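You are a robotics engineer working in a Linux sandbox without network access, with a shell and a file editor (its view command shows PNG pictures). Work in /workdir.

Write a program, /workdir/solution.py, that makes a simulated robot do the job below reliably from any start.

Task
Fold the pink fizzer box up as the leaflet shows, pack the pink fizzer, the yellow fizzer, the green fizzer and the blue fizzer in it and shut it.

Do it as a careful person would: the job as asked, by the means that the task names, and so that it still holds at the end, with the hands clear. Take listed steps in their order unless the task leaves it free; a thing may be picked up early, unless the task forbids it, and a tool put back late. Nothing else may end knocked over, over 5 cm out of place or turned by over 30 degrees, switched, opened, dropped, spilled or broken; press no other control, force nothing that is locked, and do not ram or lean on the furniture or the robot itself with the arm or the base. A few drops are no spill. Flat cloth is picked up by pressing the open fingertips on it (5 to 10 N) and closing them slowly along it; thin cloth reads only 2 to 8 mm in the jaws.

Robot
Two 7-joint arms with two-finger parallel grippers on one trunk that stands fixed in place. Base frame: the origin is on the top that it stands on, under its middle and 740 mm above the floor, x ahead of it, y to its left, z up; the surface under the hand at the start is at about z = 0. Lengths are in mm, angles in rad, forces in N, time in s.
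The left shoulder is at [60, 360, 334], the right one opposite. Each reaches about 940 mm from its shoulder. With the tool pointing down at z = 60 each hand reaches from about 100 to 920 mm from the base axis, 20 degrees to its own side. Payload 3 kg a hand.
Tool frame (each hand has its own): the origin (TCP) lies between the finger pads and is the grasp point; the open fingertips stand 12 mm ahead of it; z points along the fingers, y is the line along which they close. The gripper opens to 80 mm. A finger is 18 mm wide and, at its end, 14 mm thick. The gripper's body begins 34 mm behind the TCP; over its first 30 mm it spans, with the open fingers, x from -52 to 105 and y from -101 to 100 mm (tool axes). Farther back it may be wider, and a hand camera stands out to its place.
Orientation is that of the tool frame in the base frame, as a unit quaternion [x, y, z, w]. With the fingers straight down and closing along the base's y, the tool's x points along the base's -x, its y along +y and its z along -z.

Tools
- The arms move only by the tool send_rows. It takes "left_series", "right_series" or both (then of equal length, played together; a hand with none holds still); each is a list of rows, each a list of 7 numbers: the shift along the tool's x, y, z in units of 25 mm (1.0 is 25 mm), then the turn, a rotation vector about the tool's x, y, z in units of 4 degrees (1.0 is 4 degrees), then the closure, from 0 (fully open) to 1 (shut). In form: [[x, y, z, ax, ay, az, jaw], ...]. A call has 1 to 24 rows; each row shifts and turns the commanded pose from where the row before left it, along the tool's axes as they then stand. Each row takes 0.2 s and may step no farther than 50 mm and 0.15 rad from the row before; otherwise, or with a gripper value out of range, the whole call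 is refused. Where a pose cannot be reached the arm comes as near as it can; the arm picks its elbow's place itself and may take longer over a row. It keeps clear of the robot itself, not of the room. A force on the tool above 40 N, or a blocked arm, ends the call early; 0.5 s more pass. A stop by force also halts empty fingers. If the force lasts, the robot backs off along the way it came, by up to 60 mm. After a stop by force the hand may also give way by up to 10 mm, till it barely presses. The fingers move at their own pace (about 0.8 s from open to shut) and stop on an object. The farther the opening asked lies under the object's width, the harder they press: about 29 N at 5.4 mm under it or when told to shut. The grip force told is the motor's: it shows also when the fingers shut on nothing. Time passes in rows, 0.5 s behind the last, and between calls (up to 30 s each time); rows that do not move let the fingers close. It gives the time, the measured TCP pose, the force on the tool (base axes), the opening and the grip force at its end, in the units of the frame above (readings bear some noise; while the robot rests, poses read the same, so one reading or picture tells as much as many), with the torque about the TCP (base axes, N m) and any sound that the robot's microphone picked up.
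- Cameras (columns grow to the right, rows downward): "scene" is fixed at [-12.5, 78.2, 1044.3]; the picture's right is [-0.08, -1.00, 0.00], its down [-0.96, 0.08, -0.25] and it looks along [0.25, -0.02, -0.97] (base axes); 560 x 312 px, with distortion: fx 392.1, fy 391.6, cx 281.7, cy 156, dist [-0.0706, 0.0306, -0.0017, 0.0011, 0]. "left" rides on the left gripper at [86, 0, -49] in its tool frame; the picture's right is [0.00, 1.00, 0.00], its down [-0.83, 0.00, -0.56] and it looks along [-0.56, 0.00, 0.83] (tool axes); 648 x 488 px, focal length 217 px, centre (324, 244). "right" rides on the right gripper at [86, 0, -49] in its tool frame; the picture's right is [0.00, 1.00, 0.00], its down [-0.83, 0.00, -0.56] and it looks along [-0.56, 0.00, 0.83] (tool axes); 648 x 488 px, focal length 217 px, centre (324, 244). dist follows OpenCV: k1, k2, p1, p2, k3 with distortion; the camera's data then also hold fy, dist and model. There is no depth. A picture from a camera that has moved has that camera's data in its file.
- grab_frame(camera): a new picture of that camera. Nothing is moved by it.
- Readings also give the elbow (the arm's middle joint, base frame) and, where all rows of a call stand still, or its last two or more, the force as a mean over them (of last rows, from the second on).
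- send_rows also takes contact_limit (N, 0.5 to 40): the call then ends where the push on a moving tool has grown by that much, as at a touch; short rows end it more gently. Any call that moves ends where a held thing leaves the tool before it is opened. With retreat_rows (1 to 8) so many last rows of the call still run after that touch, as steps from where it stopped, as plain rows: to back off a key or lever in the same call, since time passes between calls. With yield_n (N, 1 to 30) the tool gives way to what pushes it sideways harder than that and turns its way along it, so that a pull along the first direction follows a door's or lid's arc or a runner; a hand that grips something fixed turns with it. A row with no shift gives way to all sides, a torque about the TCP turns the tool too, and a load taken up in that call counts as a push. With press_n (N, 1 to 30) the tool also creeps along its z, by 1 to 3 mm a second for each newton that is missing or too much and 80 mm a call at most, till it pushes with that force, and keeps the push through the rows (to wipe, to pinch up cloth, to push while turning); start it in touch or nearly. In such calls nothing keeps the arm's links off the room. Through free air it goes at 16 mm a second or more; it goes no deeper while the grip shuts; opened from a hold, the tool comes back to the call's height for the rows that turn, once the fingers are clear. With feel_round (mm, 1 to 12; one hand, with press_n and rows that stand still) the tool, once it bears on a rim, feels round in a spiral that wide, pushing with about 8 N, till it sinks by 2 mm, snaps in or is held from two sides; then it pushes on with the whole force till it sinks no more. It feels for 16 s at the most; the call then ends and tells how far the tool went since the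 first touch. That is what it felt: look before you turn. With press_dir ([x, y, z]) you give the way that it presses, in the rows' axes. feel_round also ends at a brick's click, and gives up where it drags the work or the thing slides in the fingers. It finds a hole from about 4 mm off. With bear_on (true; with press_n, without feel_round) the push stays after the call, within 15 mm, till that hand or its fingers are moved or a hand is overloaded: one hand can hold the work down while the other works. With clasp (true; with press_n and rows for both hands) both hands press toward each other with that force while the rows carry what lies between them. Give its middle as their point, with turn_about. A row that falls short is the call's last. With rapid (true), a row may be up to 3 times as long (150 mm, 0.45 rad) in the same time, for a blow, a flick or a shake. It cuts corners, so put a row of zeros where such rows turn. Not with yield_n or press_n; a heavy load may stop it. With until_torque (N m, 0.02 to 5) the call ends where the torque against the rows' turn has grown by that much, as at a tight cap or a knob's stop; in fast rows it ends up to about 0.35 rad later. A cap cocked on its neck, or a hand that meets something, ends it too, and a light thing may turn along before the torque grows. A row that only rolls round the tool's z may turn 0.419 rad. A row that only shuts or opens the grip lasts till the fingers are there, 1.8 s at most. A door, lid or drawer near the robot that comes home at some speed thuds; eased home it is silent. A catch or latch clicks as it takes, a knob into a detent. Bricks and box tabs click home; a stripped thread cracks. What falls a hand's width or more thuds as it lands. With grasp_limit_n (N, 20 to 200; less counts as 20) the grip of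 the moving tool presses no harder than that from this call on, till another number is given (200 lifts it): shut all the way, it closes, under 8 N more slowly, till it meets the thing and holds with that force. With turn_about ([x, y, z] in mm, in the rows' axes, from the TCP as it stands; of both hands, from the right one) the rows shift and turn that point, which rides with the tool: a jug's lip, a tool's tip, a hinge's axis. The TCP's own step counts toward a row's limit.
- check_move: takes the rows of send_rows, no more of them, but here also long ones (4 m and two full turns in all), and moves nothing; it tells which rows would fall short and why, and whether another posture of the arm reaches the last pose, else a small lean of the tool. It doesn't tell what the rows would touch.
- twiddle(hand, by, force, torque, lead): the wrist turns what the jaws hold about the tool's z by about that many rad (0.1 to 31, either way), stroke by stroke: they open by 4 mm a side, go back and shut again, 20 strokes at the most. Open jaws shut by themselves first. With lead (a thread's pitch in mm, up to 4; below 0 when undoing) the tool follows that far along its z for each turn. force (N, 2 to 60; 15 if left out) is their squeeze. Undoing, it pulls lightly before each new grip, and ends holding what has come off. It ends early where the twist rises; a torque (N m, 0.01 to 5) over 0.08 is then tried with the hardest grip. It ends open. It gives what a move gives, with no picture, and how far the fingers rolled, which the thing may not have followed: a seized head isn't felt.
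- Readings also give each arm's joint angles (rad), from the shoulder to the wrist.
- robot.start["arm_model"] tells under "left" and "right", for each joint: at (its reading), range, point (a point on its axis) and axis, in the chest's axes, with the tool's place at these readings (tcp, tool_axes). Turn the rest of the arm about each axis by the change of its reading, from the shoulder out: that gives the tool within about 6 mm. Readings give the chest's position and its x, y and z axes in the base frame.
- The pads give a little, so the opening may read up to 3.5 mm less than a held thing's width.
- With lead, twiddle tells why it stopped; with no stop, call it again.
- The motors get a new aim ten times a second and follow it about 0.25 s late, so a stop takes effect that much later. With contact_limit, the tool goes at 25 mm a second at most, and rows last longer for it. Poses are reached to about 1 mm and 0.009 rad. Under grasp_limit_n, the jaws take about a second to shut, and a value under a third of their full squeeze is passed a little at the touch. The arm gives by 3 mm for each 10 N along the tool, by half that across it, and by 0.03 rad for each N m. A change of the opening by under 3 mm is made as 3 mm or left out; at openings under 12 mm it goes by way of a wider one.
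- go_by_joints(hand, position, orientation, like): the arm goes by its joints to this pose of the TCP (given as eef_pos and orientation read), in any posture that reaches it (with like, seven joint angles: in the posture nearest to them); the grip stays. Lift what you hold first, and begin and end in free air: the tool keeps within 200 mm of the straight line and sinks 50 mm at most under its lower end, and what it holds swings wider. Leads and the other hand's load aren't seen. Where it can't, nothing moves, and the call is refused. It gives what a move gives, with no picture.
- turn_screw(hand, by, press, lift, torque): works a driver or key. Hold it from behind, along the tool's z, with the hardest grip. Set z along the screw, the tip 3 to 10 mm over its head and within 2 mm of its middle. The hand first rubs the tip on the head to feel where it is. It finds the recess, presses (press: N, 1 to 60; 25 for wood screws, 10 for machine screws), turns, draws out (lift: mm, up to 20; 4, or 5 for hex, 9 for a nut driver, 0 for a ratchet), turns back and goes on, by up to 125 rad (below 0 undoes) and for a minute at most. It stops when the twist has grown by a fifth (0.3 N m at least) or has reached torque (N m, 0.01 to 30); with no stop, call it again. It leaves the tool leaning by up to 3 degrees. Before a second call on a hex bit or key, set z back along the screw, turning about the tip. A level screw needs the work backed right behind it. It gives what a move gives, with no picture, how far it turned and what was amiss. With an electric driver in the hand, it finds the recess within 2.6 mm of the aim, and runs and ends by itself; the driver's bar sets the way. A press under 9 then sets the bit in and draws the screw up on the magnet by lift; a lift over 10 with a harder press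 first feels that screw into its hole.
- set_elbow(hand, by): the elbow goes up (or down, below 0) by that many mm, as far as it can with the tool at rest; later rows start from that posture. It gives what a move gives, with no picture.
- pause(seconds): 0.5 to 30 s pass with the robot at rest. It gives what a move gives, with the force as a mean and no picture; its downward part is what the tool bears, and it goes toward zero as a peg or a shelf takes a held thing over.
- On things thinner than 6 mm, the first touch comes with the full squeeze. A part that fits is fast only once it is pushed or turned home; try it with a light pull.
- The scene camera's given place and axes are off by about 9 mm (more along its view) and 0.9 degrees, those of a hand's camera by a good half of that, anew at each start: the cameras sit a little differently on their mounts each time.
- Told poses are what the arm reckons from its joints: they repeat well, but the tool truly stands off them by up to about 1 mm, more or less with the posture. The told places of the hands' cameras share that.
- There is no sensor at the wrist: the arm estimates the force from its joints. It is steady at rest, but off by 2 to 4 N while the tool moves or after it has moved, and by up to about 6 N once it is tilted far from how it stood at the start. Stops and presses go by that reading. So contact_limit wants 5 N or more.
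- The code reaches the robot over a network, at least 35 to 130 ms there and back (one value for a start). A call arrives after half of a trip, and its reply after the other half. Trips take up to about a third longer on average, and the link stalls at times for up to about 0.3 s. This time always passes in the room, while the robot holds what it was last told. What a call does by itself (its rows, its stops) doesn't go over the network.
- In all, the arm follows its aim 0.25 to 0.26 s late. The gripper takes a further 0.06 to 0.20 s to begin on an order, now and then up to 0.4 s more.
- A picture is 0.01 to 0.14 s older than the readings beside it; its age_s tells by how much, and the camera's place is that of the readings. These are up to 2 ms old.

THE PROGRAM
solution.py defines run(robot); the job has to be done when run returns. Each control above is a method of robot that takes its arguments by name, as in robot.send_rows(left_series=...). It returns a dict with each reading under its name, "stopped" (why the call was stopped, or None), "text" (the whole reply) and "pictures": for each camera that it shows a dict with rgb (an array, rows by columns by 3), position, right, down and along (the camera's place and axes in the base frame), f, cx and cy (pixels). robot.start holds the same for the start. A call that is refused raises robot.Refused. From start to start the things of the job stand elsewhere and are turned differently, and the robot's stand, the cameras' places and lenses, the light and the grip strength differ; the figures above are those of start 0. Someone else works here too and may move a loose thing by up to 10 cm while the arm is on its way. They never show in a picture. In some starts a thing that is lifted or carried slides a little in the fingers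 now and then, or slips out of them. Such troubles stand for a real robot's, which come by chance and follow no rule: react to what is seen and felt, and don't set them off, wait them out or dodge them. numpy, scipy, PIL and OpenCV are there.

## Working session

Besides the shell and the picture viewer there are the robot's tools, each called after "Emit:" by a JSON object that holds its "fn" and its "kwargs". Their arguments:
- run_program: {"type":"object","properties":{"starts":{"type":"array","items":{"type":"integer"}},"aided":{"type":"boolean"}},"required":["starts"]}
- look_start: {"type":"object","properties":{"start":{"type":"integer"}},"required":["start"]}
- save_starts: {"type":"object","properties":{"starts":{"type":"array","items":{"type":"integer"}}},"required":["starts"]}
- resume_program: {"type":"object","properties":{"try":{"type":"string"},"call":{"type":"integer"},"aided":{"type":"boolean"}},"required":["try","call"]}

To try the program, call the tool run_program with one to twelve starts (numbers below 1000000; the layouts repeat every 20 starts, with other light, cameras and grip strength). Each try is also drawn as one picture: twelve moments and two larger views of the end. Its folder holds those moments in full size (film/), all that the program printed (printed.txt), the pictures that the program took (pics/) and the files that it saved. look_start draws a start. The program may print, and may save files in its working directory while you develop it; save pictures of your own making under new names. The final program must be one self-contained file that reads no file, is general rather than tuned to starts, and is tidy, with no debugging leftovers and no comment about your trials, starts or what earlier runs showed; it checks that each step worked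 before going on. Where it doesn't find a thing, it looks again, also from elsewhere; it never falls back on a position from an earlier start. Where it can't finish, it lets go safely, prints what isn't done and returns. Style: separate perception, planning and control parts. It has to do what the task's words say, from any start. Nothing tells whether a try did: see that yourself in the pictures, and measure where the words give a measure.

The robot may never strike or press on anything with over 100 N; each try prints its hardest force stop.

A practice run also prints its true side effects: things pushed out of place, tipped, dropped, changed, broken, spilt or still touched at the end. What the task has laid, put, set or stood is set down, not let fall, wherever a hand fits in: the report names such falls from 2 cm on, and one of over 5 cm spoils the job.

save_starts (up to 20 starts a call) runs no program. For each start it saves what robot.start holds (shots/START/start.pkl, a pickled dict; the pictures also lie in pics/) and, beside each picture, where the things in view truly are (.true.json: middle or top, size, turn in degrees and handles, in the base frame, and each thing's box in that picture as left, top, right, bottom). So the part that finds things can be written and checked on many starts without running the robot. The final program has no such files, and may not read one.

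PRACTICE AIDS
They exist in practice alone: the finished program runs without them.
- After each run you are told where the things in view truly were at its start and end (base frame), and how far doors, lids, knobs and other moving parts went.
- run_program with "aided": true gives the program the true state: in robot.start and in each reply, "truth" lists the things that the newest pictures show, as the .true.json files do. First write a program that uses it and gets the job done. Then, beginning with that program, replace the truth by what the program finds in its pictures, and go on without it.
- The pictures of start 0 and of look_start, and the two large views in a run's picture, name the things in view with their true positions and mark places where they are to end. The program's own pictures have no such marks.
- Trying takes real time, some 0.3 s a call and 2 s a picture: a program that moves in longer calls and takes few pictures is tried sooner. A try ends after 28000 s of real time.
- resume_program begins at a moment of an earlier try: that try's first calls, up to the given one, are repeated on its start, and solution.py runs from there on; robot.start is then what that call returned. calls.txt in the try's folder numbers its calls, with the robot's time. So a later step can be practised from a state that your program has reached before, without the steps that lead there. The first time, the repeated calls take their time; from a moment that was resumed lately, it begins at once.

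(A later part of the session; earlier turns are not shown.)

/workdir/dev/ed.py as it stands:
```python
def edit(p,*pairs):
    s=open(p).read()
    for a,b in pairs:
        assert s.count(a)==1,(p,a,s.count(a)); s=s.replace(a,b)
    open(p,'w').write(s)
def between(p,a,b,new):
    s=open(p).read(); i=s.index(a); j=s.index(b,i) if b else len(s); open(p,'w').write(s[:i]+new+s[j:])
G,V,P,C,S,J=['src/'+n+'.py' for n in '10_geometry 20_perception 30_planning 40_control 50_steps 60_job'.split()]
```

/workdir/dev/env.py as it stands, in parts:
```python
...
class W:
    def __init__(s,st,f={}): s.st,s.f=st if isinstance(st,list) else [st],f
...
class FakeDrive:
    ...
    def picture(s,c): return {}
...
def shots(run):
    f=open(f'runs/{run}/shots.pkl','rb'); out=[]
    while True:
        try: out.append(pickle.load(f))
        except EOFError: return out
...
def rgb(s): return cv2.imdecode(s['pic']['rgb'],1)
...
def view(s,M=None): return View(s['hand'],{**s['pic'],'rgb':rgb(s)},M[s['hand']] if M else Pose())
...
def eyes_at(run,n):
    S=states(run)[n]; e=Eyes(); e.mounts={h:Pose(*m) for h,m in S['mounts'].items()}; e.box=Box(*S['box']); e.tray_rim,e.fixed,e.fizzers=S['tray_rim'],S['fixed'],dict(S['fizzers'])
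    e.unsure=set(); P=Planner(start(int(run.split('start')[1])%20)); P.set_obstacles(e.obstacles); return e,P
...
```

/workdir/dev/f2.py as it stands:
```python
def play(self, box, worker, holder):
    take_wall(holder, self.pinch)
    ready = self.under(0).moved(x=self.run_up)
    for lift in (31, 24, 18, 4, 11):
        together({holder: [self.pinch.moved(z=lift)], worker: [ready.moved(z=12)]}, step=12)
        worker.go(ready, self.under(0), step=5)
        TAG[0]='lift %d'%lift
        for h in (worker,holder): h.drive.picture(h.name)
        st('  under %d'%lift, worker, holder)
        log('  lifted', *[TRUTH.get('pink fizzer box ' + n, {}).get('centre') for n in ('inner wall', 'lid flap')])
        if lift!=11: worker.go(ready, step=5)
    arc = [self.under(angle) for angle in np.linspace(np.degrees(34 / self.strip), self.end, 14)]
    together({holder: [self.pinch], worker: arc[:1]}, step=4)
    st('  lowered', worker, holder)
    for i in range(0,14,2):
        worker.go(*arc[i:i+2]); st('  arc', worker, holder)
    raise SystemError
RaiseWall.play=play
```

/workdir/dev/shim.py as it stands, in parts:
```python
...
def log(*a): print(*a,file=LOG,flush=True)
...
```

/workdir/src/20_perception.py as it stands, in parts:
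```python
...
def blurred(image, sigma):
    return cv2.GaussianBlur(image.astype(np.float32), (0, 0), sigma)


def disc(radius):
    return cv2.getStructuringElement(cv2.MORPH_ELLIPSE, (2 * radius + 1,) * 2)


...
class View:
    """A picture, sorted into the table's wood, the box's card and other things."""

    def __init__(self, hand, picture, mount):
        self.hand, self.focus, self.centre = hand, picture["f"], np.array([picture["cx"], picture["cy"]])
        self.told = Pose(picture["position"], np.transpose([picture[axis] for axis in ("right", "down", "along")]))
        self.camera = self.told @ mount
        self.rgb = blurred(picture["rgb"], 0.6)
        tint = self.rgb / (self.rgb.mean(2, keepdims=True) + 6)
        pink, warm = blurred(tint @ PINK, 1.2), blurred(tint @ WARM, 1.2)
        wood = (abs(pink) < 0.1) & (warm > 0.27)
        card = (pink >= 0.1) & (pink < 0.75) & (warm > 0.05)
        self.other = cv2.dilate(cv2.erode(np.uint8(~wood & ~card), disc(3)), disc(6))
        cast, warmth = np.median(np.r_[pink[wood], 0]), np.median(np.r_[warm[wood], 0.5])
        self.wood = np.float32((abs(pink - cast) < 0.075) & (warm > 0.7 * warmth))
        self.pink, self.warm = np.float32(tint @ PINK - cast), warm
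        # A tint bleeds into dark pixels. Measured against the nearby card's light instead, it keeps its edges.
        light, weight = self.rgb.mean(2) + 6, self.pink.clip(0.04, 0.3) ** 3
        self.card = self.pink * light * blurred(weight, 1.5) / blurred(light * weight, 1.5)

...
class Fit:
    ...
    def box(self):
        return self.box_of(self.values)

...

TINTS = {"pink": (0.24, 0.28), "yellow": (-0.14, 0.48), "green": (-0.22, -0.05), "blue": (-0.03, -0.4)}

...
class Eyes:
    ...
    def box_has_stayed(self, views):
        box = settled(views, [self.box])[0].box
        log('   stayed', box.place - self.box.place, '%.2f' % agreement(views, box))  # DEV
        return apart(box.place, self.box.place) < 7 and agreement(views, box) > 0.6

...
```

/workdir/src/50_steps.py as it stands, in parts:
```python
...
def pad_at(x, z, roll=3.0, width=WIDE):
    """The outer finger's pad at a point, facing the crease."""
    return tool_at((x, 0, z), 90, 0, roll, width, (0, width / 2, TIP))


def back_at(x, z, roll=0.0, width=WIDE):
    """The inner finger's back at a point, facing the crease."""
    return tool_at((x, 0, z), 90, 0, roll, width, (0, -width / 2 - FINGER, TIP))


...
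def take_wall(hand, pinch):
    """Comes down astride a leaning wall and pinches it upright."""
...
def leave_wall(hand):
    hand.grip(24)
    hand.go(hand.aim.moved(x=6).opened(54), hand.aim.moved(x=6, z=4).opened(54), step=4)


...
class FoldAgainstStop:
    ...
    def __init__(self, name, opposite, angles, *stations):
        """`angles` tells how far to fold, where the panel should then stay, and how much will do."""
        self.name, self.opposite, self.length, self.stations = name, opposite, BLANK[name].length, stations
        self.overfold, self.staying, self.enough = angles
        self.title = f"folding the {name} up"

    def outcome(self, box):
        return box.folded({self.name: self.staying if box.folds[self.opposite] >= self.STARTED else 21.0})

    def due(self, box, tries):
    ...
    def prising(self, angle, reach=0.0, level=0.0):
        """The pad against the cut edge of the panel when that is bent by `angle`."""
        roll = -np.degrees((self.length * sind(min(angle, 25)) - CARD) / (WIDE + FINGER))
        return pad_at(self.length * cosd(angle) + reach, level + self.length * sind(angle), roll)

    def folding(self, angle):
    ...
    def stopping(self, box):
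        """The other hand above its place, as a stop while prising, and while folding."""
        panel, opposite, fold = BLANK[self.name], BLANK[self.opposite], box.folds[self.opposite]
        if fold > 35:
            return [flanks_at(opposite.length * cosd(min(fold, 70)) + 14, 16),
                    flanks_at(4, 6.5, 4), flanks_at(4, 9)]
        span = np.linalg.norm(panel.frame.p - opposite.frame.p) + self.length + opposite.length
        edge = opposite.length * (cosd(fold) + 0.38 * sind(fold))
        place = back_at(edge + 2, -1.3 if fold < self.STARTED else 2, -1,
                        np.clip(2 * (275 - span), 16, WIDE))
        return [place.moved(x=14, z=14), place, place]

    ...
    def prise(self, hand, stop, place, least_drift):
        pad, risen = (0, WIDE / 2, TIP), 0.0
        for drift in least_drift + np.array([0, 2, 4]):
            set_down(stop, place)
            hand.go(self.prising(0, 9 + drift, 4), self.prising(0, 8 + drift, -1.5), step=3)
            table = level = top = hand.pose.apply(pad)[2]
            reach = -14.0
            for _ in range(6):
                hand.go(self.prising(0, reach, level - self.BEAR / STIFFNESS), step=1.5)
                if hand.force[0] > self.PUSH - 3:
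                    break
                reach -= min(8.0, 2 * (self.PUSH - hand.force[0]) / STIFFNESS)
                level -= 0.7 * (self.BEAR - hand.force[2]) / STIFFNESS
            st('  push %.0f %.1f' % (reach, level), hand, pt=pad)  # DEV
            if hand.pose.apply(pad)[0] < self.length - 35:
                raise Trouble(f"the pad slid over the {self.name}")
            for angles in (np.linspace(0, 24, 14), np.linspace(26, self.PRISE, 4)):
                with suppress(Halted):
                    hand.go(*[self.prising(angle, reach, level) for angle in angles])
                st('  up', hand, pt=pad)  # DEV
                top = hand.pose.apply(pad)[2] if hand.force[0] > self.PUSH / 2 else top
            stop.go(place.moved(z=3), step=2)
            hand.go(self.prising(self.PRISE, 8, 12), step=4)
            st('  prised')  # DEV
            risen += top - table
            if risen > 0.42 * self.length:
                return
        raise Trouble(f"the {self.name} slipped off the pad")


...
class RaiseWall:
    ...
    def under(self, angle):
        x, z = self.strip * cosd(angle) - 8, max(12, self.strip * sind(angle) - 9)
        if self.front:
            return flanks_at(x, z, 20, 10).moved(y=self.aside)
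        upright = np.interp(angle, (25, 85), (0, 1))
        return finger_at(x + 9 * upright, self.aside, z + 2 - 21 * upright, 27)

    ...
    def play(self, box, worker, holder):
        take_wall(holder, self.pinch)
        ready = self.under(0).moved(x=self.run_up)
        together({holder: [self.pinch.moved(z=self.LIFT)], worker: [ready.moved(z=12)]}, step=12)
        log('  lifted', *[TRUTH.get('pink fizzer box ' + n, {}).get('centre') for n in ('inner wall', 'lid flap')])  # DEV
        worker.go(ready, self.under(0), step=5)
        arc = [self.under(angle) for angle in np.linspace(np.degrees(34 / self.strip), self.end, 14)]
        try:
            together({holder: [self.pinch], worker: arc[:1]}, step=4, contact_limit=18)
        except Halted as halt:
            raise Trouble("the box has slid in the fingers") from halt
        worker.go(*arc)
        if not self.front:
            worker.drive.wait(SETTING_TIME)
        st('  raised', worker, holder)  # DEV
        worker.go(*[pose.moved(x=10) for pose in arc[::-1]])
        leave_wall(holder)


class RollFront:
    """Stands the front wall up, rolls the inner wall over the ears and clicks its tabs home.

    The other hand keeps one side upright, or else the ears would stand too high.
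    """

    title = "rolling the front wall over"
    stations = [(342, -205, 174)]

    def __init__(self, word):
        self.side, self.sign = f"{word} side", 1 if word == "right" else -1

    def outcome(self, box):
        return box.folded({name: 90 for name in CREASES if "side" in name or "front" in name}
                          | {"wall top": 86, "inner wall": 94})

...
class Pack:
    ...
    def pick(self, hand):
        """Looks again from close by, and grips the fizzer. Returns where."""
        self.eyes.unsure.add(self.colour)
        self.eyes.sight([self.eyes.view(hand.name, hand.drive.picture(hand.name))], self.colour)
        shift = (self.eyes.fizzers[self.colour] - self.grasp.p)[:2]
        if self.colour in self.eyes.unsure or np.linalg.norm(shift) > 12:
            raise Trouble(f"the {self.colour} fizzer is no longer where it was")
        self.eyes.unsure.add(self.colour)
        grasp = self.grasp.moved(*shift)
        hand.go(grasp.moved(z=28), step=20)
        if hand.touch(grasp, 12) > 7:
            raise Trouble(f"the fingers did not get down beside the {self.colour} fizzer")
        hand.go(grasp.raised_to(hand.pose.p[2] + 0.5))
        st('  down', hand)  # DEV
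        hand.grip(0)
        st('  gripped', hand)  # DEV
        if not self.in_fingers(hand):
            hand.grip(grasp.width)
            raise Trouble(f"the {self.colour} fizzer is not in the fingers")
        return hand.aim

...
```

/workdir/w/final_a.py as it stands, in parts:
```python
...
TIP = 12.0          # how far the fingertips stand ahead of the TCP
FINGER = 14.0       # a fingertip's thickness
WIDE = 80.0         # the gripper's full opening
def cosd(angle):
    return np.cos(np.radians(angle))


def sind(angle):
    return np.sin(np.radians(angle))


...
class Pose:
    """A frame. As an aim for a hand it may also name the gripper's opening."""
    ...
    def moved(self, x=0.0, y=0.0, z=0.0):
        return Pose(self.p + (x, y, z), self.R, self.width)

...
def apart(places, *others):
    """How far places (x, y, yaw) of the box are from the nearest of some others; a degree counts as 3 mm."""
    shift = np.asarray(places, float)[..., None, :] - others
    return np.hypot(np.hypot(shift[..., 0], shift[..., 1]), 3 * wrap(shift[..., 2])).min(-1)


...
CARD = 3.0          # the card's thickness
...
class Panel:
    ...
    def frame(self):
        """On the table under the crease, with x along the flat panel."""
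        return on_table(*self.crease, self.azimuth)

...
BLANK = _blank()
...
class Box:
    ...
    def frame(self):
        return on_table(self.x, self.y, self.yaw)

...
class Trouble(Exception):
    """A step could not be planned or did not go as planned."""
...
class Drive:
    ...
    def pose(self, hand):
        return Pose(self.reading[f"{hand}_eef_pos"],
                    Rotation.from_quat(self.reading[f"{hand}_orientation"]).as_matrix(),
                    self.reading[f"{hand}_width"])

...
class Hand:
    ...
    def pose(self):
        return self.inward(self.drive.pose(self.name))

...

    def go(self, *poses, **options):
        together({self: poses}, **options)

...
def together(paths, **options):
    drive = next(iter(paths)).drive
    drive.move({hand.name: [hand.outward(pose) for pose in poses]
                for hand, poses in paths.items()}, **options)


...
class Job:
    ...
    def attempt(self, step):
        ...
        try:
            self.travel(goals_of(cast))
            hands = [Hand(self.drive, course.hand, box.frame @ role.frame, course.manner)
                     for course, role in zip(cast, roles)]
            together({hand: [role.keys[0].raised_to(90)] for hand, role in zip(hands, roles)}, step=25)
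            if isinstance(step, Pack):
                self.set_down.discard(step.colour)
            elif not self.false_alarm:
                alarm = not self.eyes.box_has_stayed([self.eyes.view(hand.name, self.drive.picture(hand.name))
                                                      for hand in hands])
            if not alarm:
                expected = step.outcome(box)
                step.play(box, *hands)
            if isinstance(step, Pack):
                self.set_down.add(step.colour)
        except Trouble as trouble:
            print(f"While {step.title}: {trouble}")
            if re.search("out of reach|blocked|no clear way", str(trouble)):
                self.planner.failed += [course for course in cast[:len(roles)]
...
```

View /workdir/w/a.png

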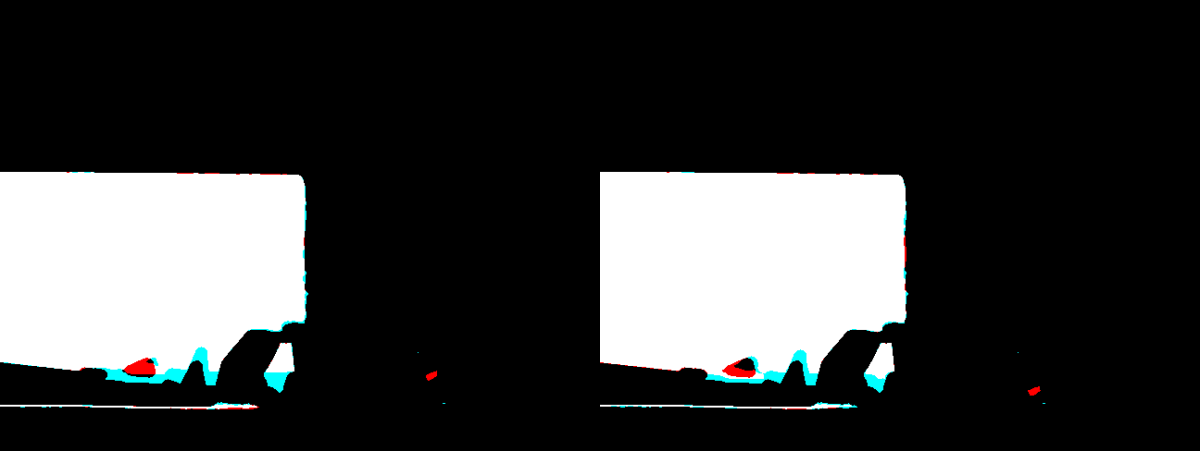

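```bash
cd /workdir && python3 - <<'EOF'
exec(open('dev/ed.py').read())
edit(V,('''TINTS = {"pink"''','''def has_slid(before, after):
    """Whether the box has shifted between two views from the hand that holds it."""
    was, now = ((blurred(view.pink, 2) > 0.14) & (view.other == 0) for view in (before, after))
    changed = cv2.erode(np.uint8(was * after.wood + now * before.wood), disc(1))
    return changed.sum() > 0.012 * was.sum()


TINTS = {"pink"'''))
edit(C,('''    def go(self, *poses, **options):
''','''    def picture(self):
        return self.drive.picture(self.name)

    def go(self, *poses, **options):
'''))
edit(S,('''        take_wall(holder, self.pinch)
        ready = self.under(0).moved(x=self.run_up)
        together({holder: [self.pinch.moved(z=self.LIFT)], worker: [ready.moved(z=12)]}, step=12)
        log('  lifted', *[TRUTH.get('pink fizzer box ' + n, {}).get('centre') for n in ('inner wall', 'lid flap')])  # DEV
        worker.go(ready, self.under(0), step=5)
        arc = [self.under(angle) for angle in np.linspace(np.degrees(34 / self.strip), self.end, 14)]
        try:
            together({holder: [self.pinch], worker: arc[:1]}, step=4, contact_limit=18)
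        except Halted as halt:
            raise Trouble("the box has slid in the fingers") from halt
        worker.go(*arc)
''','''        arc = [self.under(angle) for angle in np.linspace(np.degrees(34 / self.strip), self.end, 14)]
        take_wall(holder, self.pinch)
        if not self.get_under(worker, holder, arc[0]):
            raise Trouble("the box has slid in the fingers")
        worker.go(*arc)
'''),
('''        worker.go(*[pose.moved(x=10) for pose in arc[::-1]])
        leave_wall(holder)
''','''        worker.go(*[pose.moved(x=10) for pose in arc[::-1]])
        leave_wall(holder)

    def get_under(self, worker, holder, bearing):
        """Lifts the box and sets it down with the strip on a finger. Tells whether that worked.

        If the box slides in the fingers, the finger meets the lid's end instead and would buckle the lid.
        """
        ready, resting = self.under(0).moved(x=self.run_up), View(holder.name, holder.picture())
        together({holder: [self.pinch.moved(z=self.LIFT)], worker: [ready.moved(z=12)]}, step=12)
        worker.go(ready, self.under(0), step=5)
        log('  lifted', *[TRUTH.get('pink fizzer box ' + n, {}).get('centre') for n in ('inner wall', 'lid flap')])  # DEV
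        high_enough = self.front or not has_slid(resting, View(holder.name, holder.picture()))
        try:
            together({holder: [self.pinch], worker: [bearing if high_enough else ready]}, step=4, contact_limit=18)
        except Halted:
            return False
        return high_enough
'''),
('self.eyes.view(hand.name, hand.drive.picture(hand.name))','self.eyes.view(hand.name, hand.picture())'))
edit(V,('def __init__(self, hand, picture, mount):','def __init__(self, hand, picture, mount=Pose()):'),
('''    return changed.sum() > 0.012''','''    log('   slid %.4f of %d' % (changed.sum() / was.sum(), was.sum()))  # DEV
    return changed.sum() > 0.012'''))
edit(J,('''                alarm = not self.eyes.box_has_stayed([self.eyes.view(hand.name, self.drive.picture(hand.name))
                                                      for hand in hands])
''','''                alarm = not self.eyes.box_has_stayed([self.eyes.view(hand.name, hand.picture()) for hand in hands])
'''))
EOF
cat > dev/t.py <<'EOF'
from env import *
run='118_start141'; e,P=eyes_at(run,498)
S=[s for s in shots(run) if s['tag'].startswith('lift') and s['hand']=='left']
V=[view(s) for s in S]
for v in V: has_slid(V[3],v)
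for k in (2,4,6,9,14):
    s=S[0]; print(k,has_slid(V[3],View('left',{**s['pic'],'rgb':np.roll(rgb(s),k,0)})))
EOF
python3 dev/t.py; sh dev/rs f1 115_start122 506; cat dev/tr
```

```text
   slid 0.0000 of 68760
   slid 0.0000 of 68760
   slid 0.0000 of 68760
   slid 0.0000 of 68760
   slid 0.0000 of 68760
   slid 0.0000 of 68760
2 False
   slid 0.0027 of 68760
4 False
   slid 0.0122 of 68760
6 True
   slid 0.0265 of 68760
9 True
   slid 0.0504 of 68760
14 True
# troubles of the last batch (or of batch $1)
n=${1:-$(ls -d runs/* | tail -1 | cut -c6-8)}; for d in runs/${n}_*; do echo "#### $d"; grep -v -E "^   (gap|slide|stayed)|as much as was asked|heard: click|left the tool; the" $d/log.txt | grep -E "HALT|TROUBLE|!|GIVE|Error|sight|rocked" | cut -c1-130; done
```

```bash
cd /workdir && for f in runs/10[89]_*/log.txt runs/11[45]_*/log.txt; do awk -v r=$(echo $f | cut -d/ -f2) '/^==/{s=$0} /passed its limit|other arm\)|robot.s body\)|blocked/&&/HALT/{sub(/ +HALT /,""); gsub(/stopped in row |the force on the tool passed its limit at |\(the readings are from.* \[|; the commanded.*/,""); print r, substr(s,4,30), "|", p, "|", substr($0,1,90)} /^  [a-z]/{p=$1}' $f; done | cut -c1-175
```

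```text
108_start60 turning the right back ear in  | dragged | n=198 6 (right hand): 40 N  0 -1  0]
108_start61 dragging the box to where the  | fold | n=482 4 (left hand): 40 N -1 -1 -1]
108_start65 folding the right side up  lc  | push | n=243 14 (left hand): 45 N -1  2  0]
108_start65 folding the right side up  lc  | push | n=265 13 (left hand): 40 N 1 0 0]
108_start65 folding the right side up  lc  | push | n=287 14 (left hand): 43 N  3 -1  2]
108_start65 folding the right side up  lc  | push | n=309 14 (left hand): 41 N  1 -1  1]
108_start65 folding the right side up  lc  | push | n=331 14 (left hand): 41 N  0 -1 -1]
108_start65 folding the right side up  lc  | push | n=353 14 (left hand): 40 N 0 0 0]
108_start68 shutting the lid  rc la | over | n=556 2 (left hand): 40 N 0 0 4]
109_start93 shutting the lid  rc la | flap | n=657 3 (left hand): the arm was blocked (hand on something outside)
109_start93 shutting the lid  rc la | flap | n=658 4 (left hand): the arm was blocked (hand on something outside)
109_start93 shutting the lid  rc la | flap | n=659 2 (left hand): the arm was blocked (hand on something outside)
109_start93 shutting the lid  rc la | flap | n=706 3 (right hand): 41 N  2 -2  8]
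109_start93 shutting the lid  rc la | flap | n=728 3 (right hand): 46 N  0 -3  5]
109_start98 turning the right front ear in | ear | n=239 6 (right hand): 40 N 0 0 5]
109_start98 turning the right front ear in | ear | n=253 6 (right hand): 40 N  0 -1  6]
114_start105 folding the right side up  lc  | prised | n=149 2 (left hand): 40 N  6 -2  1]
114_start105 folding the right lid wing up  | up | n=441 5 (right hand): 40 N 7 1 1]
114_start110 folding the left lid wing up   | up | n=369 3 (left hand): 40 N  2  1 -2]
114_start113 folding the left lid wing up   | up | n=317 3 (left hand): 40 N -1 -1  1]
115_start133 folding the left lid wing up   | up | n=315 4 (left hand): 40 N  2 -1  0]
115_start138 folding the left side up  rc l | push | n=98 13 (left hand): the arm was blocked (hand on something outside)
115_start138 folding the left side up  rc l | up | n=101 2 (left hand): the arm was blocked (hand on something outside)
115_start138 folding the left side up  rc l | push | n=109 10 (left hand): the arm was blocked (hand on something outside)
115_start138 folding the left side up  rc l | push | n=110 3 (left hand): the arm was blocked (hand on something outside)
115_start138 folding the left side up  rc l | push | n=111 3 (left hand): the arm was blocked (hand on something outside)
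115_start138 folding the left side up  rc l | up | n=113 4 (left hand): the arm was blocked (hand on something outside)
115_start138 folding the left side up  rc l | up | n=114 1 (left hand): the arm was blocked (hand on something outside)
```

```bash
cd /workdir && cat dev/at.py; for x in 114_start110:369 114_start113:317 115_start133:315 115_start123:302 115_start136:369; do r=${x%:*}; n=${x#*:}; echo "#### $x"; grep -B7 -A3 "HALT n=$n" runs/$r/log.txt | cut -c1-150; python3 dev/at.py $x | cut -c1-210; done
```

```text
from env import *
def at(run,n,back=1):
    C=calls(run); i=[c[-1] for c in C].index(n); ST=states(run); b=Box(*ST[max(k for k in ST if k<n)]['box']); F=b.frame.inverse(); P=Planner(start(int(run.split('start')[1])%20))
    print(run,b.place,{SH[k]:round(v) for k,v in b.folds.items() if abs(v)>3})
    for k,kw,q,p,f,m in C[i-back:i+1]:
        S={h:P.arms[h].spheres(q[h]) for h in HANDS}; D=np.linalg.norm(S['left'][:,None]-S['right'],axis=2)-Arm.RADII[:,None]-Arm.RADII
        print(' ',m,[(x[0],len(v)) for x,v in kw.items() if 'series' in x],'gap %.0f'%D.min(),[int(a) for a in np.unravel_index(D.argmin(),D.shape)],*['%s%s x%s z%s F%s'%(h[0],F.apply(p[h][0]).round(),F.R@p[h][1][:,0],F.R@p[h][1][:,2],(F.R@f[h]).round()) for h in HANDS])
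if __name__=='__main__':
    for a in sys.argv[1:]: r,n=a.split(':'); at(r,int(n))
#### 114_start110:369
seen n=352 0.99 (333,0,177) | err [ 0.   0.7 -0.5]
== folding the left lid wing up  rc lc
   gap 62 l m0.84 room 40 r m0.29 room inf
   stayed [ 1.6 -0.7 -0.1] 0.98
  push -36 -1.6 r[10.   0.5  1.9] w80 F[29  0  3] Rw=20 Lw=2 box=309,0,2/177/0
  up r[ 4.2  0.1 18.1] w80 F[24  0  6] Rw=23 Lw=29 box=307,-1,2/177/0
  up r[ 1.5  0.2 22.1] w80 F[19  0  7] Lw=38 box=308,-1,2/177/0
   HALT n=369 stopped in row 3 (left hand): the force on the tool passed its limit at 40 N (the readings are from  [-1 -2  2] [ 2  1 -2]
   TROUBLE stopped in row 3 (left hand): the force on the tool passed i
   HALT n=371 left hand: row 2 (row 2: the arm would meet the other arm; short by 10.0 mm and 0.0 rad)
   HALT n=372 right hand: row 5 (row 5: joint 6, 7 at its end (1 is at the shoulder); short by 6.0 mm and 0.0 rad)
114_start110 [333.   -0.3 177.5] {'fw': 88, 'wt': 94, 'iw': 94, 'fl': 4, 'Rs': 90, 'RFe': 90, 'RBe': 93, 'Rw': 18, 'Ls': 90, 'LFe': 90, 'LBe': 87}
  368 [('l', 2)] gap -2 [33, 39] l[181. 200.  21.] x[-0. -1. -0.] z[ 0.  0. -1.] F[20.  2.  8.] r[-37. 197.  28.] x[0. 1. 0.] z[-0.1  0.  -1. ] F[-19.  -0.   7.]
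  369 [('r', 12)] gap -7 [33, 39] l[175. 199.  21.] x[ 0. -1. -0.] z[ 0.  0. -1.] F[1. 2. 1.] r[-35. 198.  27.] x[0. 1. 0.] z[-0.1  0.  -1. ] F[-2. -1. -2.]
#### 114_start113:317
  dragged r[ -0.4 155.2  15.5] w3 F[ 0 -1 -2] fw=89 box=363,-21,2/174/0
seen n=304 0.99 (362,-19,174) | err [-0.   1.5  0.4]
== folding the left lid wing up  rc lc
   gap 36 l m0.91 room 46 r m0.31 room inf
   stayed [-0.   0.2  0.2] 0.98
  push -28 -0.9 r[19.4  1.4  2.3] w80 F[28 -2  5] Lw=2 box=347,-19,2/175/0
  up r[12.8  0.1 18.6] w80 F[26 -1  6] Lw=29 box=345,-20,2/174/0
   HALT n=317 stopped in row 3 (left hand): the force on the tool passed its limit at 40 N (the readings are from  [0 0 0] [-1 -1  1]
  up r[ 5.1  0.2 15.9] w80 F[-1 -1  1] Lw=9 box=353,-18,2/176/0
  prised box=355,-18,2/177/0
  fold r[17.   0.3 21.8] w41 F[10 -2  0] l[97.2  0.6  1.1] w78 F[12 -1  5] Rw=2 Lw=41 box=346,-17,2/176/0
114_start113 [363.  -19.5 174.4] {'fw': 90, 'wt': 90, 'iw': 91, 'Rs': 90, 'RFe': 90, 'RBe': 90, 'Ls': 90, 'LFe': 90, 'LBe': 90}
  316 [('r', 14)] gap 8 [33, 39] l[180. 199.  14.] x[-0. -1.  0.] z[ 0. -0. -1.] F[21. -0.  6.] r[-48. 198.  25.] x[0. 1. 0.] z[-0.1  0.  -1. ] F[-26.   1.   6.]
  317 [('r', 4)] gap -8 [33, 39] l[171. 198.  13.] x[ 0. -1. -0.] z[ 0.  0. -1.] F[ 0.  0. -0.] r[-41. 198.  22.] x[-0.  1.  0.] z[-0.1  0.  -1. ] F[1. 1. 1.]
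#### 115_start133:315
  dragged r[ -0.1 155.6  15.5] w3 F[-1  0  0] box=363,-23,2/176/0
seen n=302 0.99 (363,-21,175) | err [ 0.4  1.2 -0.2]
== folding the left lid wing up  rc lc
   gap 50 l m0.92 room 40 r m0.33 room inf
   stayed [-0.2 -0.1 -0.1] 0.98
  push -27 -0.6 r[19.3  0.6  2.5] w80 F[26 -1  3] Lw=3 box=347,-22,2/176/0
  up r[12.7  0.1 18.6] w80 F[22 -2  6] Lw=30 box=346,-22,2/176/0
   HALT n=315 stopped in row 4 (left hand): the force on the tool passed its limit at 40 N (the readings are from  [ 0 -1 -1] [ 2 -1  0]
  up r[ 5.3 -0.7 16.5] w80 F[ 2 -1  0] Lw=10 box=352,-20,2/178/0
  prised box=353,-20,2/179/0
  fold r[16.7  0.2 21.2] w41 F[9 0 1] l[97.3  0.7  1. ] w78 F[11 -1  4] Lw=41 box=345,-20,2/178/0
115_start133 [363.4 -21.8 175.8] {'fw': 89, 'wt': 92, 'iw': 94, 'Rs': 90, 'RFe': 90, 'RBe': 90, 'Ls': 90, 'LFe': 90, 'LBe': 90}
  314 [('r', 14)] gap 7 [33, 39] l[179. 199.  13.] x[-0. -1.  0.] z[ 0. -0. -1.] F[21. -0.  7.] r[-48. 198.  25.] x[0. 1. 0.] z[-0.1  0.  -1. ] F[-22.   2.   6.]
  315 [('r', 4)] gap -9 [33, 39] l[171. 198.  13.] x[ 0. -1.  0.] z[ 0. -0. -1.] F[ 0.  1. -1.] r[-41. 199.  23.] x[0. 1. 0.] z[-0.1  0.  -1. ] F[-2.  1.  0.]
#### 115_start123:302
== folding the right lid wing up  lc rc
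   gap 56 l m1.06 room 64 r m0.62 room 86
   stayed [-1.8  0.1  0.1] 0.97
  push -40 1.4 l[8.  1.2 1.1] w80 F[27 -4  6] Lw=38 box=363,-20,2/-177/0
   resync left [-13.5  -1.4  -3.4] [-20.9   1.7   2.2] 2.6
  up l[ 5.5  0.5 10.5] w80 F[21 -3  2] Rw=16 Lw=41 box=365,-20,2/-177/0
   resync left [-15.9  -1.5  -7.6] [-21.1   1.7   2.1] 2.9
   HALT n=302 left hand: row 1 (row 1: the arm would meet the other arm; short by 9.0 mm and 0.052 rad)
  up l[ 5.5  0.5 10.5] w80 F[21 -3  2]
   resync left [4.2 1.6 1.4] [-0.5  1.  -0.5] 1.2
  prised Rw=4 Lw=22 box=344,-19,2/-177/0
115_start123 [339.2 -19.1 182.5] {'fw': 89, 'wt': 92, 'iw': 91, 'Rs': 90, 'RFe': 90, 'RBe': 90, 'Ls': 90, 'LFe': 90, 'LBe': 90, 'Lw': 21}
  301 [('l', 14)] gap 8 [33, 39] l[ 42. 199.  19.] x[-0. -1.  0.] z[ 0.1 -0.  -1. ] F[21. -3.  2.] r[-180.  198.   23.] x[-0.  1. -0.] z[-0. -0. -1.] F[-20.   2.  11.]
  302 [('l', 4)] gap 7 [33, 39] l[ 42. 199.  19.] x[-0. -1.  0.] z[ 0.1 -0.  -1. ] F[21. -3.  2.] r[-180.  198.   23.] x[-0.  1. -0.] z[-0. -0. -1.] F[-20.   1.  11.]
#### 115_start136:369
== folding the right lid wing up  lc rc
   gap 60 l m0.95 room 82 r m0.58 room inf
   stayed [-0.1 -0.2 -0. ] 0.97
  push -38 2.3 l[10.4  1.5  0.4] w80 F[27 -1  7] Lw=33 box=370,-7,2/176/0
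   resync left [-13.8  -0.   -5.3] [-23.    1.4   1.6] 2.5
  up l[7.7 0.6 9.7] w80 F[23  0  2] Rw=17 Lw=35 box=371,-7,2/176/0
   resync left [-16.2   0.2  -9.3] [-23.    1.6   1.5] 2.9
   HALT n=369 left hand: row 1 (row 1: the arm would meet the other arm; short by 10.0 mm and 0.052 rad)
  up l[7.7 0.6 9.8] w80 F[23  0  2]
   resync left [4.2 0.6 2.4] [ 0.7  1.1 -0.8] 1.1
  prised Rw=6 Lw=20 box=353,-4,2/175/0
115_start136 [347.   -3.5 175.6] {'fw': 88, 'wt': 93, 'iw': 94, 'Rs': 90, 'RFe': 90, 'RBe': 87, 'Ls': 90, 'LFe': 90, 'LBe': 90, 'Lw': 21}
  368 [('l', 14)] gap 9 [33, 39] l[ 44. 199.  18.] x[-0. -1.  0.] z[ 0.1 -0.  -1. ] F[23.  0.  2.] r[-179.  199.   22.] x[-0.  1.  0.] z[-0.  0. -1.] F[-21.   1.  12.]
  369 [('l', 4)] gap 9 [33, 39] l[ 44. 199.  19.] x[-0. -1.  0.] z[ 0.1 -0.  -1. ] F[23.  0.  2.] r[-179.  199.   22.] x[-0.  1.  0.] z[-0.  0. -1.] F[-21.   1.  12.]
```

```bash
cd /workdir && python3 - <<'EOF'
exec(open('dev/ed.py').read())
edit(S,('''        self.title = f"folding the {name} up"
''','''        self.title = f"folding the {name} up"
        # Across a short span both hands shift outward, by way of their openings, so as to stay apart.
        span = np.linalg.norm(BLANK[name].frame.p - BLANK[opposite].frame.p) + self.length + BLANK[opposite].length
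        self.opening, self.stop_opening = np.clip([span - 168, 2 * (275 - span)], 16, WIDE)
'''),
('''        roll = -np.degrees((self.length * sind(min(angle, 25)) - CARD) / (WIDE + FINGER))
        return pad_at(self.length * cosd(angle) + reach, level + self.length * sind(angle), roll)
''','''        roll = -np.degrees((self.length * sind(min(angle, 25)) - CARD) / (self.opening + FINGER))
        return pad_at(self.length * cosd(angle) + reach, level + self.length * sind(angle), roll, self.opening)
'''),
('''        panel, opposite, fold = BLANK[self.name], BLANK[self.opposite], box.folds[self.opposite]
''','''        opposite, fold = BLANK[self.opposite], box.folds[self.opposite]
'''),
('''        span = np.linalg.norm(panel.frame.p - opposite.frame.p) + self.length + opposite.length
''',''),
('''        place = back_at(edge + 2, -1.3 if fold < self.STARTED else 2, -1,
                        np.clip(2 * (275 - span), 16, WIDE))
''','''        place = back_at(edge + 2, -1.3 if fold < self.STARTED else 2, -1, self.stop_opening)
'''),
('pad, risen = (0, WIDE / 2, TIP), 0.0','pad, risen = (0, self.opening / 2, TIP), 0.0'))
EOF
sh dev/mk f1; grep -h -A9 "== folding the .* lid wing" runs/115_start125/log.txt | grep -v "gap\|stayed" | cut -c1-130
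```

```text
== folding the right lid wing up  lc rc
  push -27 3.8 l[21.2  1.1  2.7] w80 F[27 -1  7] box=277,-13,2/175/0
  up l[16.5  0.6 19.3] w80 F[23 -3  7] Rw=30 box=278,-13,2/175/0
  up l[11.9  0.5 25.8] w80 F[20 -2 11] Rw=43
  prised Rw=18 box=272,-10,2/173/0
  fold l[16.4  0.6 19.5] w41 F[8 2 2] r[95.1 -0.4  1.4] w78 F[8 0 4] Rw=46 box=277,-11,2/173/0
seen n=364 0.99 (273,-8,173) fw=87 wt=95 Rw=21 | err [-0.9  1.2 -0.6]
   slide 298 2 to [323.8   9.6 173.4] in 1 tested 1 4 level 0.8 22
--
== folding the left lid wing up  ra lc
  push -36 2.0 r[ 9.9 -1.7  1.7] w80 F[25  1  6] Rw=31 Lw=2 box=300,11,2/173/0
  up r[ 4.5 -1.7 18.5] w80 F[20 -2  5] Rw=34 Lw=30 box=299,11,2/173/0
  up r[ 1.3 -1.7 23.2] w80 F[17  0  7] Lw=40
  prised Rw=21 Lw=16 box=311,15,2/176/0
  fold r[-23.9  -0.5  12.1] w40 F[3 0 8] l[95.5  0.4  3.6] w79 F[4 0 3] Lw=149 box=306,17,2/176/0
seen n=410 0.98 (309,17,175) Lw=88 | err [-0.5  1.  -0.4]
== folding the right lid wing up  la- ra
  fold l[-24.2   1.3  14. ] w40 F[3 1 8] r[14.2  0.1  6.7] w60 F[ 3 -2  3] Rw=151 Lw=117 box=317,16,2/176/0
seen n=430 0.98 (311,17,175) Rw=90 | err [-1.1  0.4  0.1]
   slide 132 4 to [359.2 -38.8 192.4] in 1 tested 4 2 level 0.8 22
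== dragging the box to where the arms have room [-52.   52.   17.3] lc ra
  dragged l[-63.2 100.7  15.8] w3 F[1 0 3] Rw=90 Lw=88 box=359,-40,2/-168/0
```

Emit:
{"fn": "run_program", "kwargs": {"starts": [141,122,85,133,145,142,143,147,148,149,152,154], "aided": true}}

```text
start 141: the program ran to its end; ended at 1340 s after 675 calls; force stops 2, the hardest at 40 N; side effects: none; picture: runs/119_start141/film.png
truly, at the start (base frame, mm): pink fizzer box middle [313.0, -117.0, 2.0], turned 25.0 degrees; pink fizzer middle [204.0, 296.0, 13.0], turned -60.0 degrees; pink fizzer box inside top [313.0, -116.0, 3.0], turned 25.0 degrees; yellow fizzer middle [242.0, 231.0, 13.0], turned -60.0 degrees; green fizzer middle [269.0, 335.0, 13.0], turned -60.0 degrees; blue fizzer middle [308.0, 269.0, 13.0], turned -60.0 degrees; fizzer box leaflet middle [572.0, 153.0, 133.0], turned -87.0 degrees; pink fizzer box right back ear middle [366.0, 13.0, 2.0], turned to 0.0 degrees (shut 90.0, open 0.0); pink fizzer box right side middle [407.0, -73.0, 2.0], turned to 0.0 degrees (shut 90.0, open 0.0); pink fizzer box right lid wing middle [316.0, 94.0, 2.0], turned to 0.0 degrees (shut 90.0, open 0.0); pink fizzer box right front ear middle [448.0, -161.0, 2.0], turned to -0.0 degrees (shut 90.0, open 0.0); pink fizzer box back wall middle [272.0, -31.0, 2.0], turned to -0.0 degrees (shut 90.0, open 0.0); pink fizzer box lid middle [233.0, 51.0, 2.0], turned to 0.0 degrees (shut 90.0, open 0.0); pink fizzer box lid flap middle [197.0, 129.0, 2.0], turned to 0.0 degrees (shut 90.0, open 0.0); pink fizzer box front wall middle [355.0, -204.0, 2.0], turned to -0.0 degrees (shut 90.0, open 0.0); pink fizzer box wall top middle [365.0, -226.0, 2.0],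 turned to -0.0 degrees (shut 90.0, open 0.0)
truly, at the end (base frame, mm): pink fizzer box inside top [345.0, -91.0, 3.0], turned -171.0 degrees; pink fizzer box back wall middle [358.0, -164.0, 23.0], turned to 87.2 degrees (shut 90.0, open 0.0); pink fizzer box lid middle [346.0, -97.0, 41.0], turned to 95.5 degrees (shut 90.0, open 0.0); pink fizzer box wall top middle [334.0, -20.0, 45.0], turned to 89.0 degrees (shut 90.0, open 0.0); pink fizzer box left side middle [426.0, -76.0, 23.0], turned to 89.7 degrees (shut 90.0, open 0.0); pink fizzer box front wall middle [333.0, -16.0, 23.0], turned to 89.3 degrees (shut 90.0, open 0.0); pink fizzer box inner wall middle [334.0, -23.0, 23.0], turned to 90.0 degrees (shut 90.0, open 0.0); fizzer box leaflet middle [576.0, 153.0, 133.0], turned -87.0 degrees; pink fizzer box lid flap middle [335.0, -28.0, 21.0], turned to 84.0 degrees (shut 90.0, open 0.0); pink fizzer box right lid wing middle [270.0, -107.0, 25.0], turned to 88.9 degrees (shut 90.0, open 0.0); pink fizzer box right side middle [265.0, -103.0, 23.0], turned to 89.7 degrees (shut 90.0, open 0.0); fizzer tray middle [256.0, 283.0, 6.0], turned -60.0 degrees; purple t-shirt middle [574.0, -417.0, 28.0], its own corners (two of the hem, then the upper outer ends) [[544.0, -433.0, 7.0], [570.0, -439.0, 1.0], [634.0, -508.0, 1.0], [549.0, -322.0, 2.0]], the middle of its top edge [620.0, -405.0, 2.0], 22% lying open
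truly, parts that move: pink fizzer box right back ear turns from 90 (shut) to 0 (open) degrees: 0 at the start, -0.6 to 150.4 on the way, 89.4 at the end; pink fizzer box right side turns from 90 (shut) to 0 (open) degrees: 0 at the start, 0 to 134.7 on the way, 89.7 at the end; pink fizzer box right lid wing turns from 90 (shut) to 0 (open) degrees: 0 at the start, 0 to 150.3 on the way, 88.9 at the end; pink fizzer box right front ear turns from 90 (shut) to 0 (open) degrees: -0 at the start, -0.5 to 144.9 on the way, 89.5 at the end; pink fizzer box back wall turns from 90 (shut) to 0 (open) degrees: -0 at the start, -1.5 to 90.6 on the way, 87.2 at the end; pink fizzer box lid turns from 90 (shut) to 0 (open) degrees: 0 at the start, 0 to 95.5 on the way, 95.5 at the end; pink fizzer box lid flap turns from 90 (shut) to 0 (open) degrees: 0 at the start, 0 to 121.9 on the way, 84 at the end; pink fizzer box front wall turns from 90 (shut) to 0 (open) degrees: -0 at the start, -0.1 to 90.8 on the way, 89.3 at the end
While shutting the lid: stopped in row 5 (left hand): the force on the tool passed its limit at 40 N (the readings are from after the stop); the commanded pose is now the measured one
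While dragging the box to where the arms have room: stopped in row 3 (left hand): the force on the tool passed its limit at 40 N (the readings are from after the stop); the commanded pose is now the measured one
The box is folded, packed and shut.

start 122: the program ran to its end; ended at 1321 s after 676 calls; force stops 1, the hardest at 40 N; side effects: none; picture: runs/119_start122/film.png
truly, at the start (base frame, mm): pink fizzer box middle [314.0, -41.0, 2.0], turned -126.0 degrees; pink fizzer middle [286.0, 306.0, 13.0], turned 44.0 degrees; pink fizzer box inside top [315.0, -42.0, 3.0], turned -126.0 degrees; yellow fizzer middle [340.0, 359.0, 13.0], turned 44.0 degrees; green fizzer middle [233.0, 361.0, 13.0], turned 44.0 degrees; blue fizzer middle [288.0, 414.0, 13.0], turned 44.0 degrees; fizzer box leaflet middle [592.0, 205.0, 133.0], turned -92.0 degrees; pink fizzer box left back ear middle [451.0, -14.0, 2.0], turned to 0.0 degrees (shut 90.0, open 0.0); fizzer tray middle [287.0, 360.0, 6.0], turned 44.0 degrees; pink fizzer box left lid wing middle [521.0, -77.0, 2.0], turned to 0.0 degrees (shut 90.0, open 0.0); pink fizzer box left side middle [375.0, 42.0, 2.0], turned to 0.0 degrees (shut 90.0, open 0.0); pink fizzer box back wall middle [391.0, -97.0, 2.0], turned to -0.0 degrees (shut 90.0, open 0.0); pink fizzer box lid middle [464.0, -151.0, 2.0], turned to 0.0 degrees (shut 90.0, open 0.0); pink fizzer box left front ear middle [296.0, 100.0, 2.0], turned to -0.0 degrees (shut 90.0, open 0.0); pink fizzer box lid flap middle [534.0, -202.0, 2.0], turned to 0.0 degrees (shut 90.0, open 0.0); pink fizzer box front wall middle [236.0, 16.0, 2.0], turned to -0.0 degrees (shut 90.0, open 0.0)
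truly, at the end (base frame, mm): pink fizzer box inside top [317.0, -43.0, 3.0], turned -161.0 degrees; pink fizzer box wall top middle [293.0, 25.0, 45.0], turned to 87.8 degrees (shut 90.0, open 0.0); pink fizzer box front wall middle [291.0, 29.0, 23.0], turned to 89.3 degrees (shut 90.0, open 0.0); pink fizzer box inner wall middle [294.0, 22.0, 24.0], turned to 91.2 degrees (shut 90.0, open 0.0); pink fizzer box back wall middle [341.0, -112.0, 23.0], turned to 88.7 degrees (shut 90.0, open 0.0); pink fizzer box lid flap middle [295.0, 18.0, 21.0], turned to 86.0 degrees (shut 90.0, open 0.0); pink fizzer box left side middle [393.0, -15.0, 23.0], turned to 89.8 degrees (shut 90.0, open 0.0); pink fizzer box left lid wing middle [391.0, -20.0, 25.0], turned to 87.5 degrees (shut 90.0, open 0.0); pink fizzer box lid middle [318.0, -47.0, 41.0], turned to 93.9 degrees (shut 90.0, open 0.0); fizzer box leaflet middle [592.0, 205.0, 133.0], turned -92.0 degrees; pink fizzer box right lid wing middle [245.0, -71.0, 25.0], turned to 90.0 degrees (shut 90.0, open 0.0); pink fizzer box right side middle [239.0, -69.0, 23.0], turned to 89.5 degrees (shut 90.0, open 0.0); fizzer tray middle [283.0, 356.0, 6.0], turned 44.0 degrees; purple t-shirt middle [625.0, -371.0, 30.0], its own corners (two of the hem, then the upper outer ends) [[594.0, -383.0, 8.0], [620.0, -390.0, 1.0], [684.0, -458.0, 1.0], [599.0, -272.0, 2.0]], the middle of its top edge [670.0, -355.0, 2.0], 21% lying open
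truly, parts that move: pink fizzer box left back ear turns from 90 (shut) to 0 (open) degrees: 0 at the start, -6.4 to 147.3 on the way, 89.5 at the end; pink fizzer box left lid wing turns from 90 (shut) to 0 (open) degrees: 0 at the start, -0.1 to 143.6 on the way, 87.5 at the end; pink fizzer box left side turns from 90 (shut) to 0 (open) degrees: 0 at the start, 0 to 138.8 on the way, 89.8 at the end; pink fizzer box back wall turns from 90 (shut) to 0 (open) degrees: -0 at the start, -1.4 to 90.6 on the way, 88.7 at the end; pink fizzer box lid turns from 90 (shut) to 0 (open) degrees: 0 at the start, -0.2 to 93.9 on the way, 93.9 at the end; pink fizzer box left front ear turns from 90 (shut) to 0 (open) degrees: -0 at the start, -6.2 to 142.9 on the way, 89.5 at the end; pink fizzer box lid flap turns from 90 (shut) to 0 (open) degrees: 0 at the start, 0 to 117.2 on the way, 86 at the end; pink fizzer box front wall turns from 90 (shut) to 0 (open) degrees: -0 at the start, -0.1 to 90.9 on the way, 89.3 at the end
While shutting the lid: stopped in row 2 (left hand): the force on the tool passed its limit at 40 N (the readings are from after the stop); the commanded pose is now the measured one
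The box is folded, packed and shut.

start 85: the program ran to its end; ended at 1492 s after 781 calls; force stops 0; side effects: none; picture: runs/119_start85/film.png
truly, at the start (base frame, mm): pink fizzer box middle [275.0, -85.0, 2.0], turned -117.0 degrees; pink fizzer middle [184.0, 283.0, 13.0], turned -51.0 degrees; pink fizzer box inside top [277.0, -86.0, 3.0], turned -117.0 degrees; yellow fizzer middle [233.0, 225.0, 13.0], turned -51.0 degrees; green fizzer middle [243.0, 332.0, 13.0], turned -51.0 degrees; blue fizzer middle [291.0, 273.0, 13.0], turned -51.0 degrees; pink fizzer box left lid wing middle [486.0, -87.0, 2.0], turned to 0.0 degrees (shut 90.0, open 0.0); pink fizzer box left back ear middle [407.0, -36.0, 2.0], turned to 0.0 degrees (shut 90.0, open 0.0); fizzer box leaflet middle [570.0, 179.0, 133.0], turned -92.0 degrees; pink fizzer box left side middle [322.0, 7.0, 2.0], turned to 0.0 degrees (shut 90.0, open 0.0); pink fizzer box lid middle [441.0, -169.0, 2.0], turned to 0.0 degrees (shut 90.0, open 0.0); pink fizzer box back wall middle [361.0, -128.0, 2.0], turned to -0.0 degrees (shut 90.0, open 0.0); pink fizzer box lid flap middle [518.0, -208.0, 2.0], turned to 0.0 degrees (shut 90.0, open 0.0); pink fizzer box left front ear middle [235.0, 51.0, 2.0], turned to -0.0 degrees (shut 90.0, open 0.0); pink fizzer box right lid wing middle [401.0, -253.0, 2.0], turned to 0.0 degrees (shut 90.0, open 0.0); fizzer tray middle [238.0, 278.0, 6.0], turned -51.0 degrees
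truly, at the end (base frame, mm): pink fizzer box middle [303.0, -92.0, 2.0], turned -169.0 degrees; pink fizzer box inside top [303.0, -93.0, 3.0], turned -169.0 degrees; pink fizzer box back wall middle [318.0, -165.0, 23.0], turned to 87.1 degrees (shut 90.0, open 0.0); pink fizzer box lid middle [304.0, -99.0, 44.0], turned to 93.5 degrees (shut 90.0, open 0.0); pink fizzer box wall top middle [289.0, -22.0, 45.0], turned to 89.1 degrees (shut 90.0, open 0.0); pink fizzer box left lid wing middle [378.0, -81.0, 28.0], turned to 92.8 degrees (shut 90.0, open 0.0); pink fizzer box left side middle [383.0, -76.0, 23.0], turned to 89.4 degrees (shut 90.0, open 0.0); fizzer box leaflet middle [570.0, 179.0, 133.0], turned -92.0 degrees; pink fizzer box front wall middle [288.0, -19.0, 23.0], turned to 89.3 degrees (shut 90.0, open 0.0); pink fizzer box inner wall middle [290.0, -26.0, 23.0], turned to 90.0 degrees (shut 90.0, open 0.0); pink fizzer box lid flap middle [291.0, -30.0, 26.0], turned to 86.0 degrees (shut 90.0, open 0.0); pink fizzer box right side middle [223.0, -108.0, 23.0], turned to 89.4 degrees (shut 90.0, open 0.0); fizzer tray middle [238.0, 278.0, 6.0], turned -51.0 degrees; purple t-shirt middle [574.0, -418.0, 28.0], its own corners (two of the hem, then the upper outer ends) [[544.0, -433.0, 7.0], [570.0, -439.0, 1.0], [634.0, -508.0, 1.0], [549.0, -322.0, 2.0]], the middle of its top edge [619.0, -405.0, 2.0], 22% lying open
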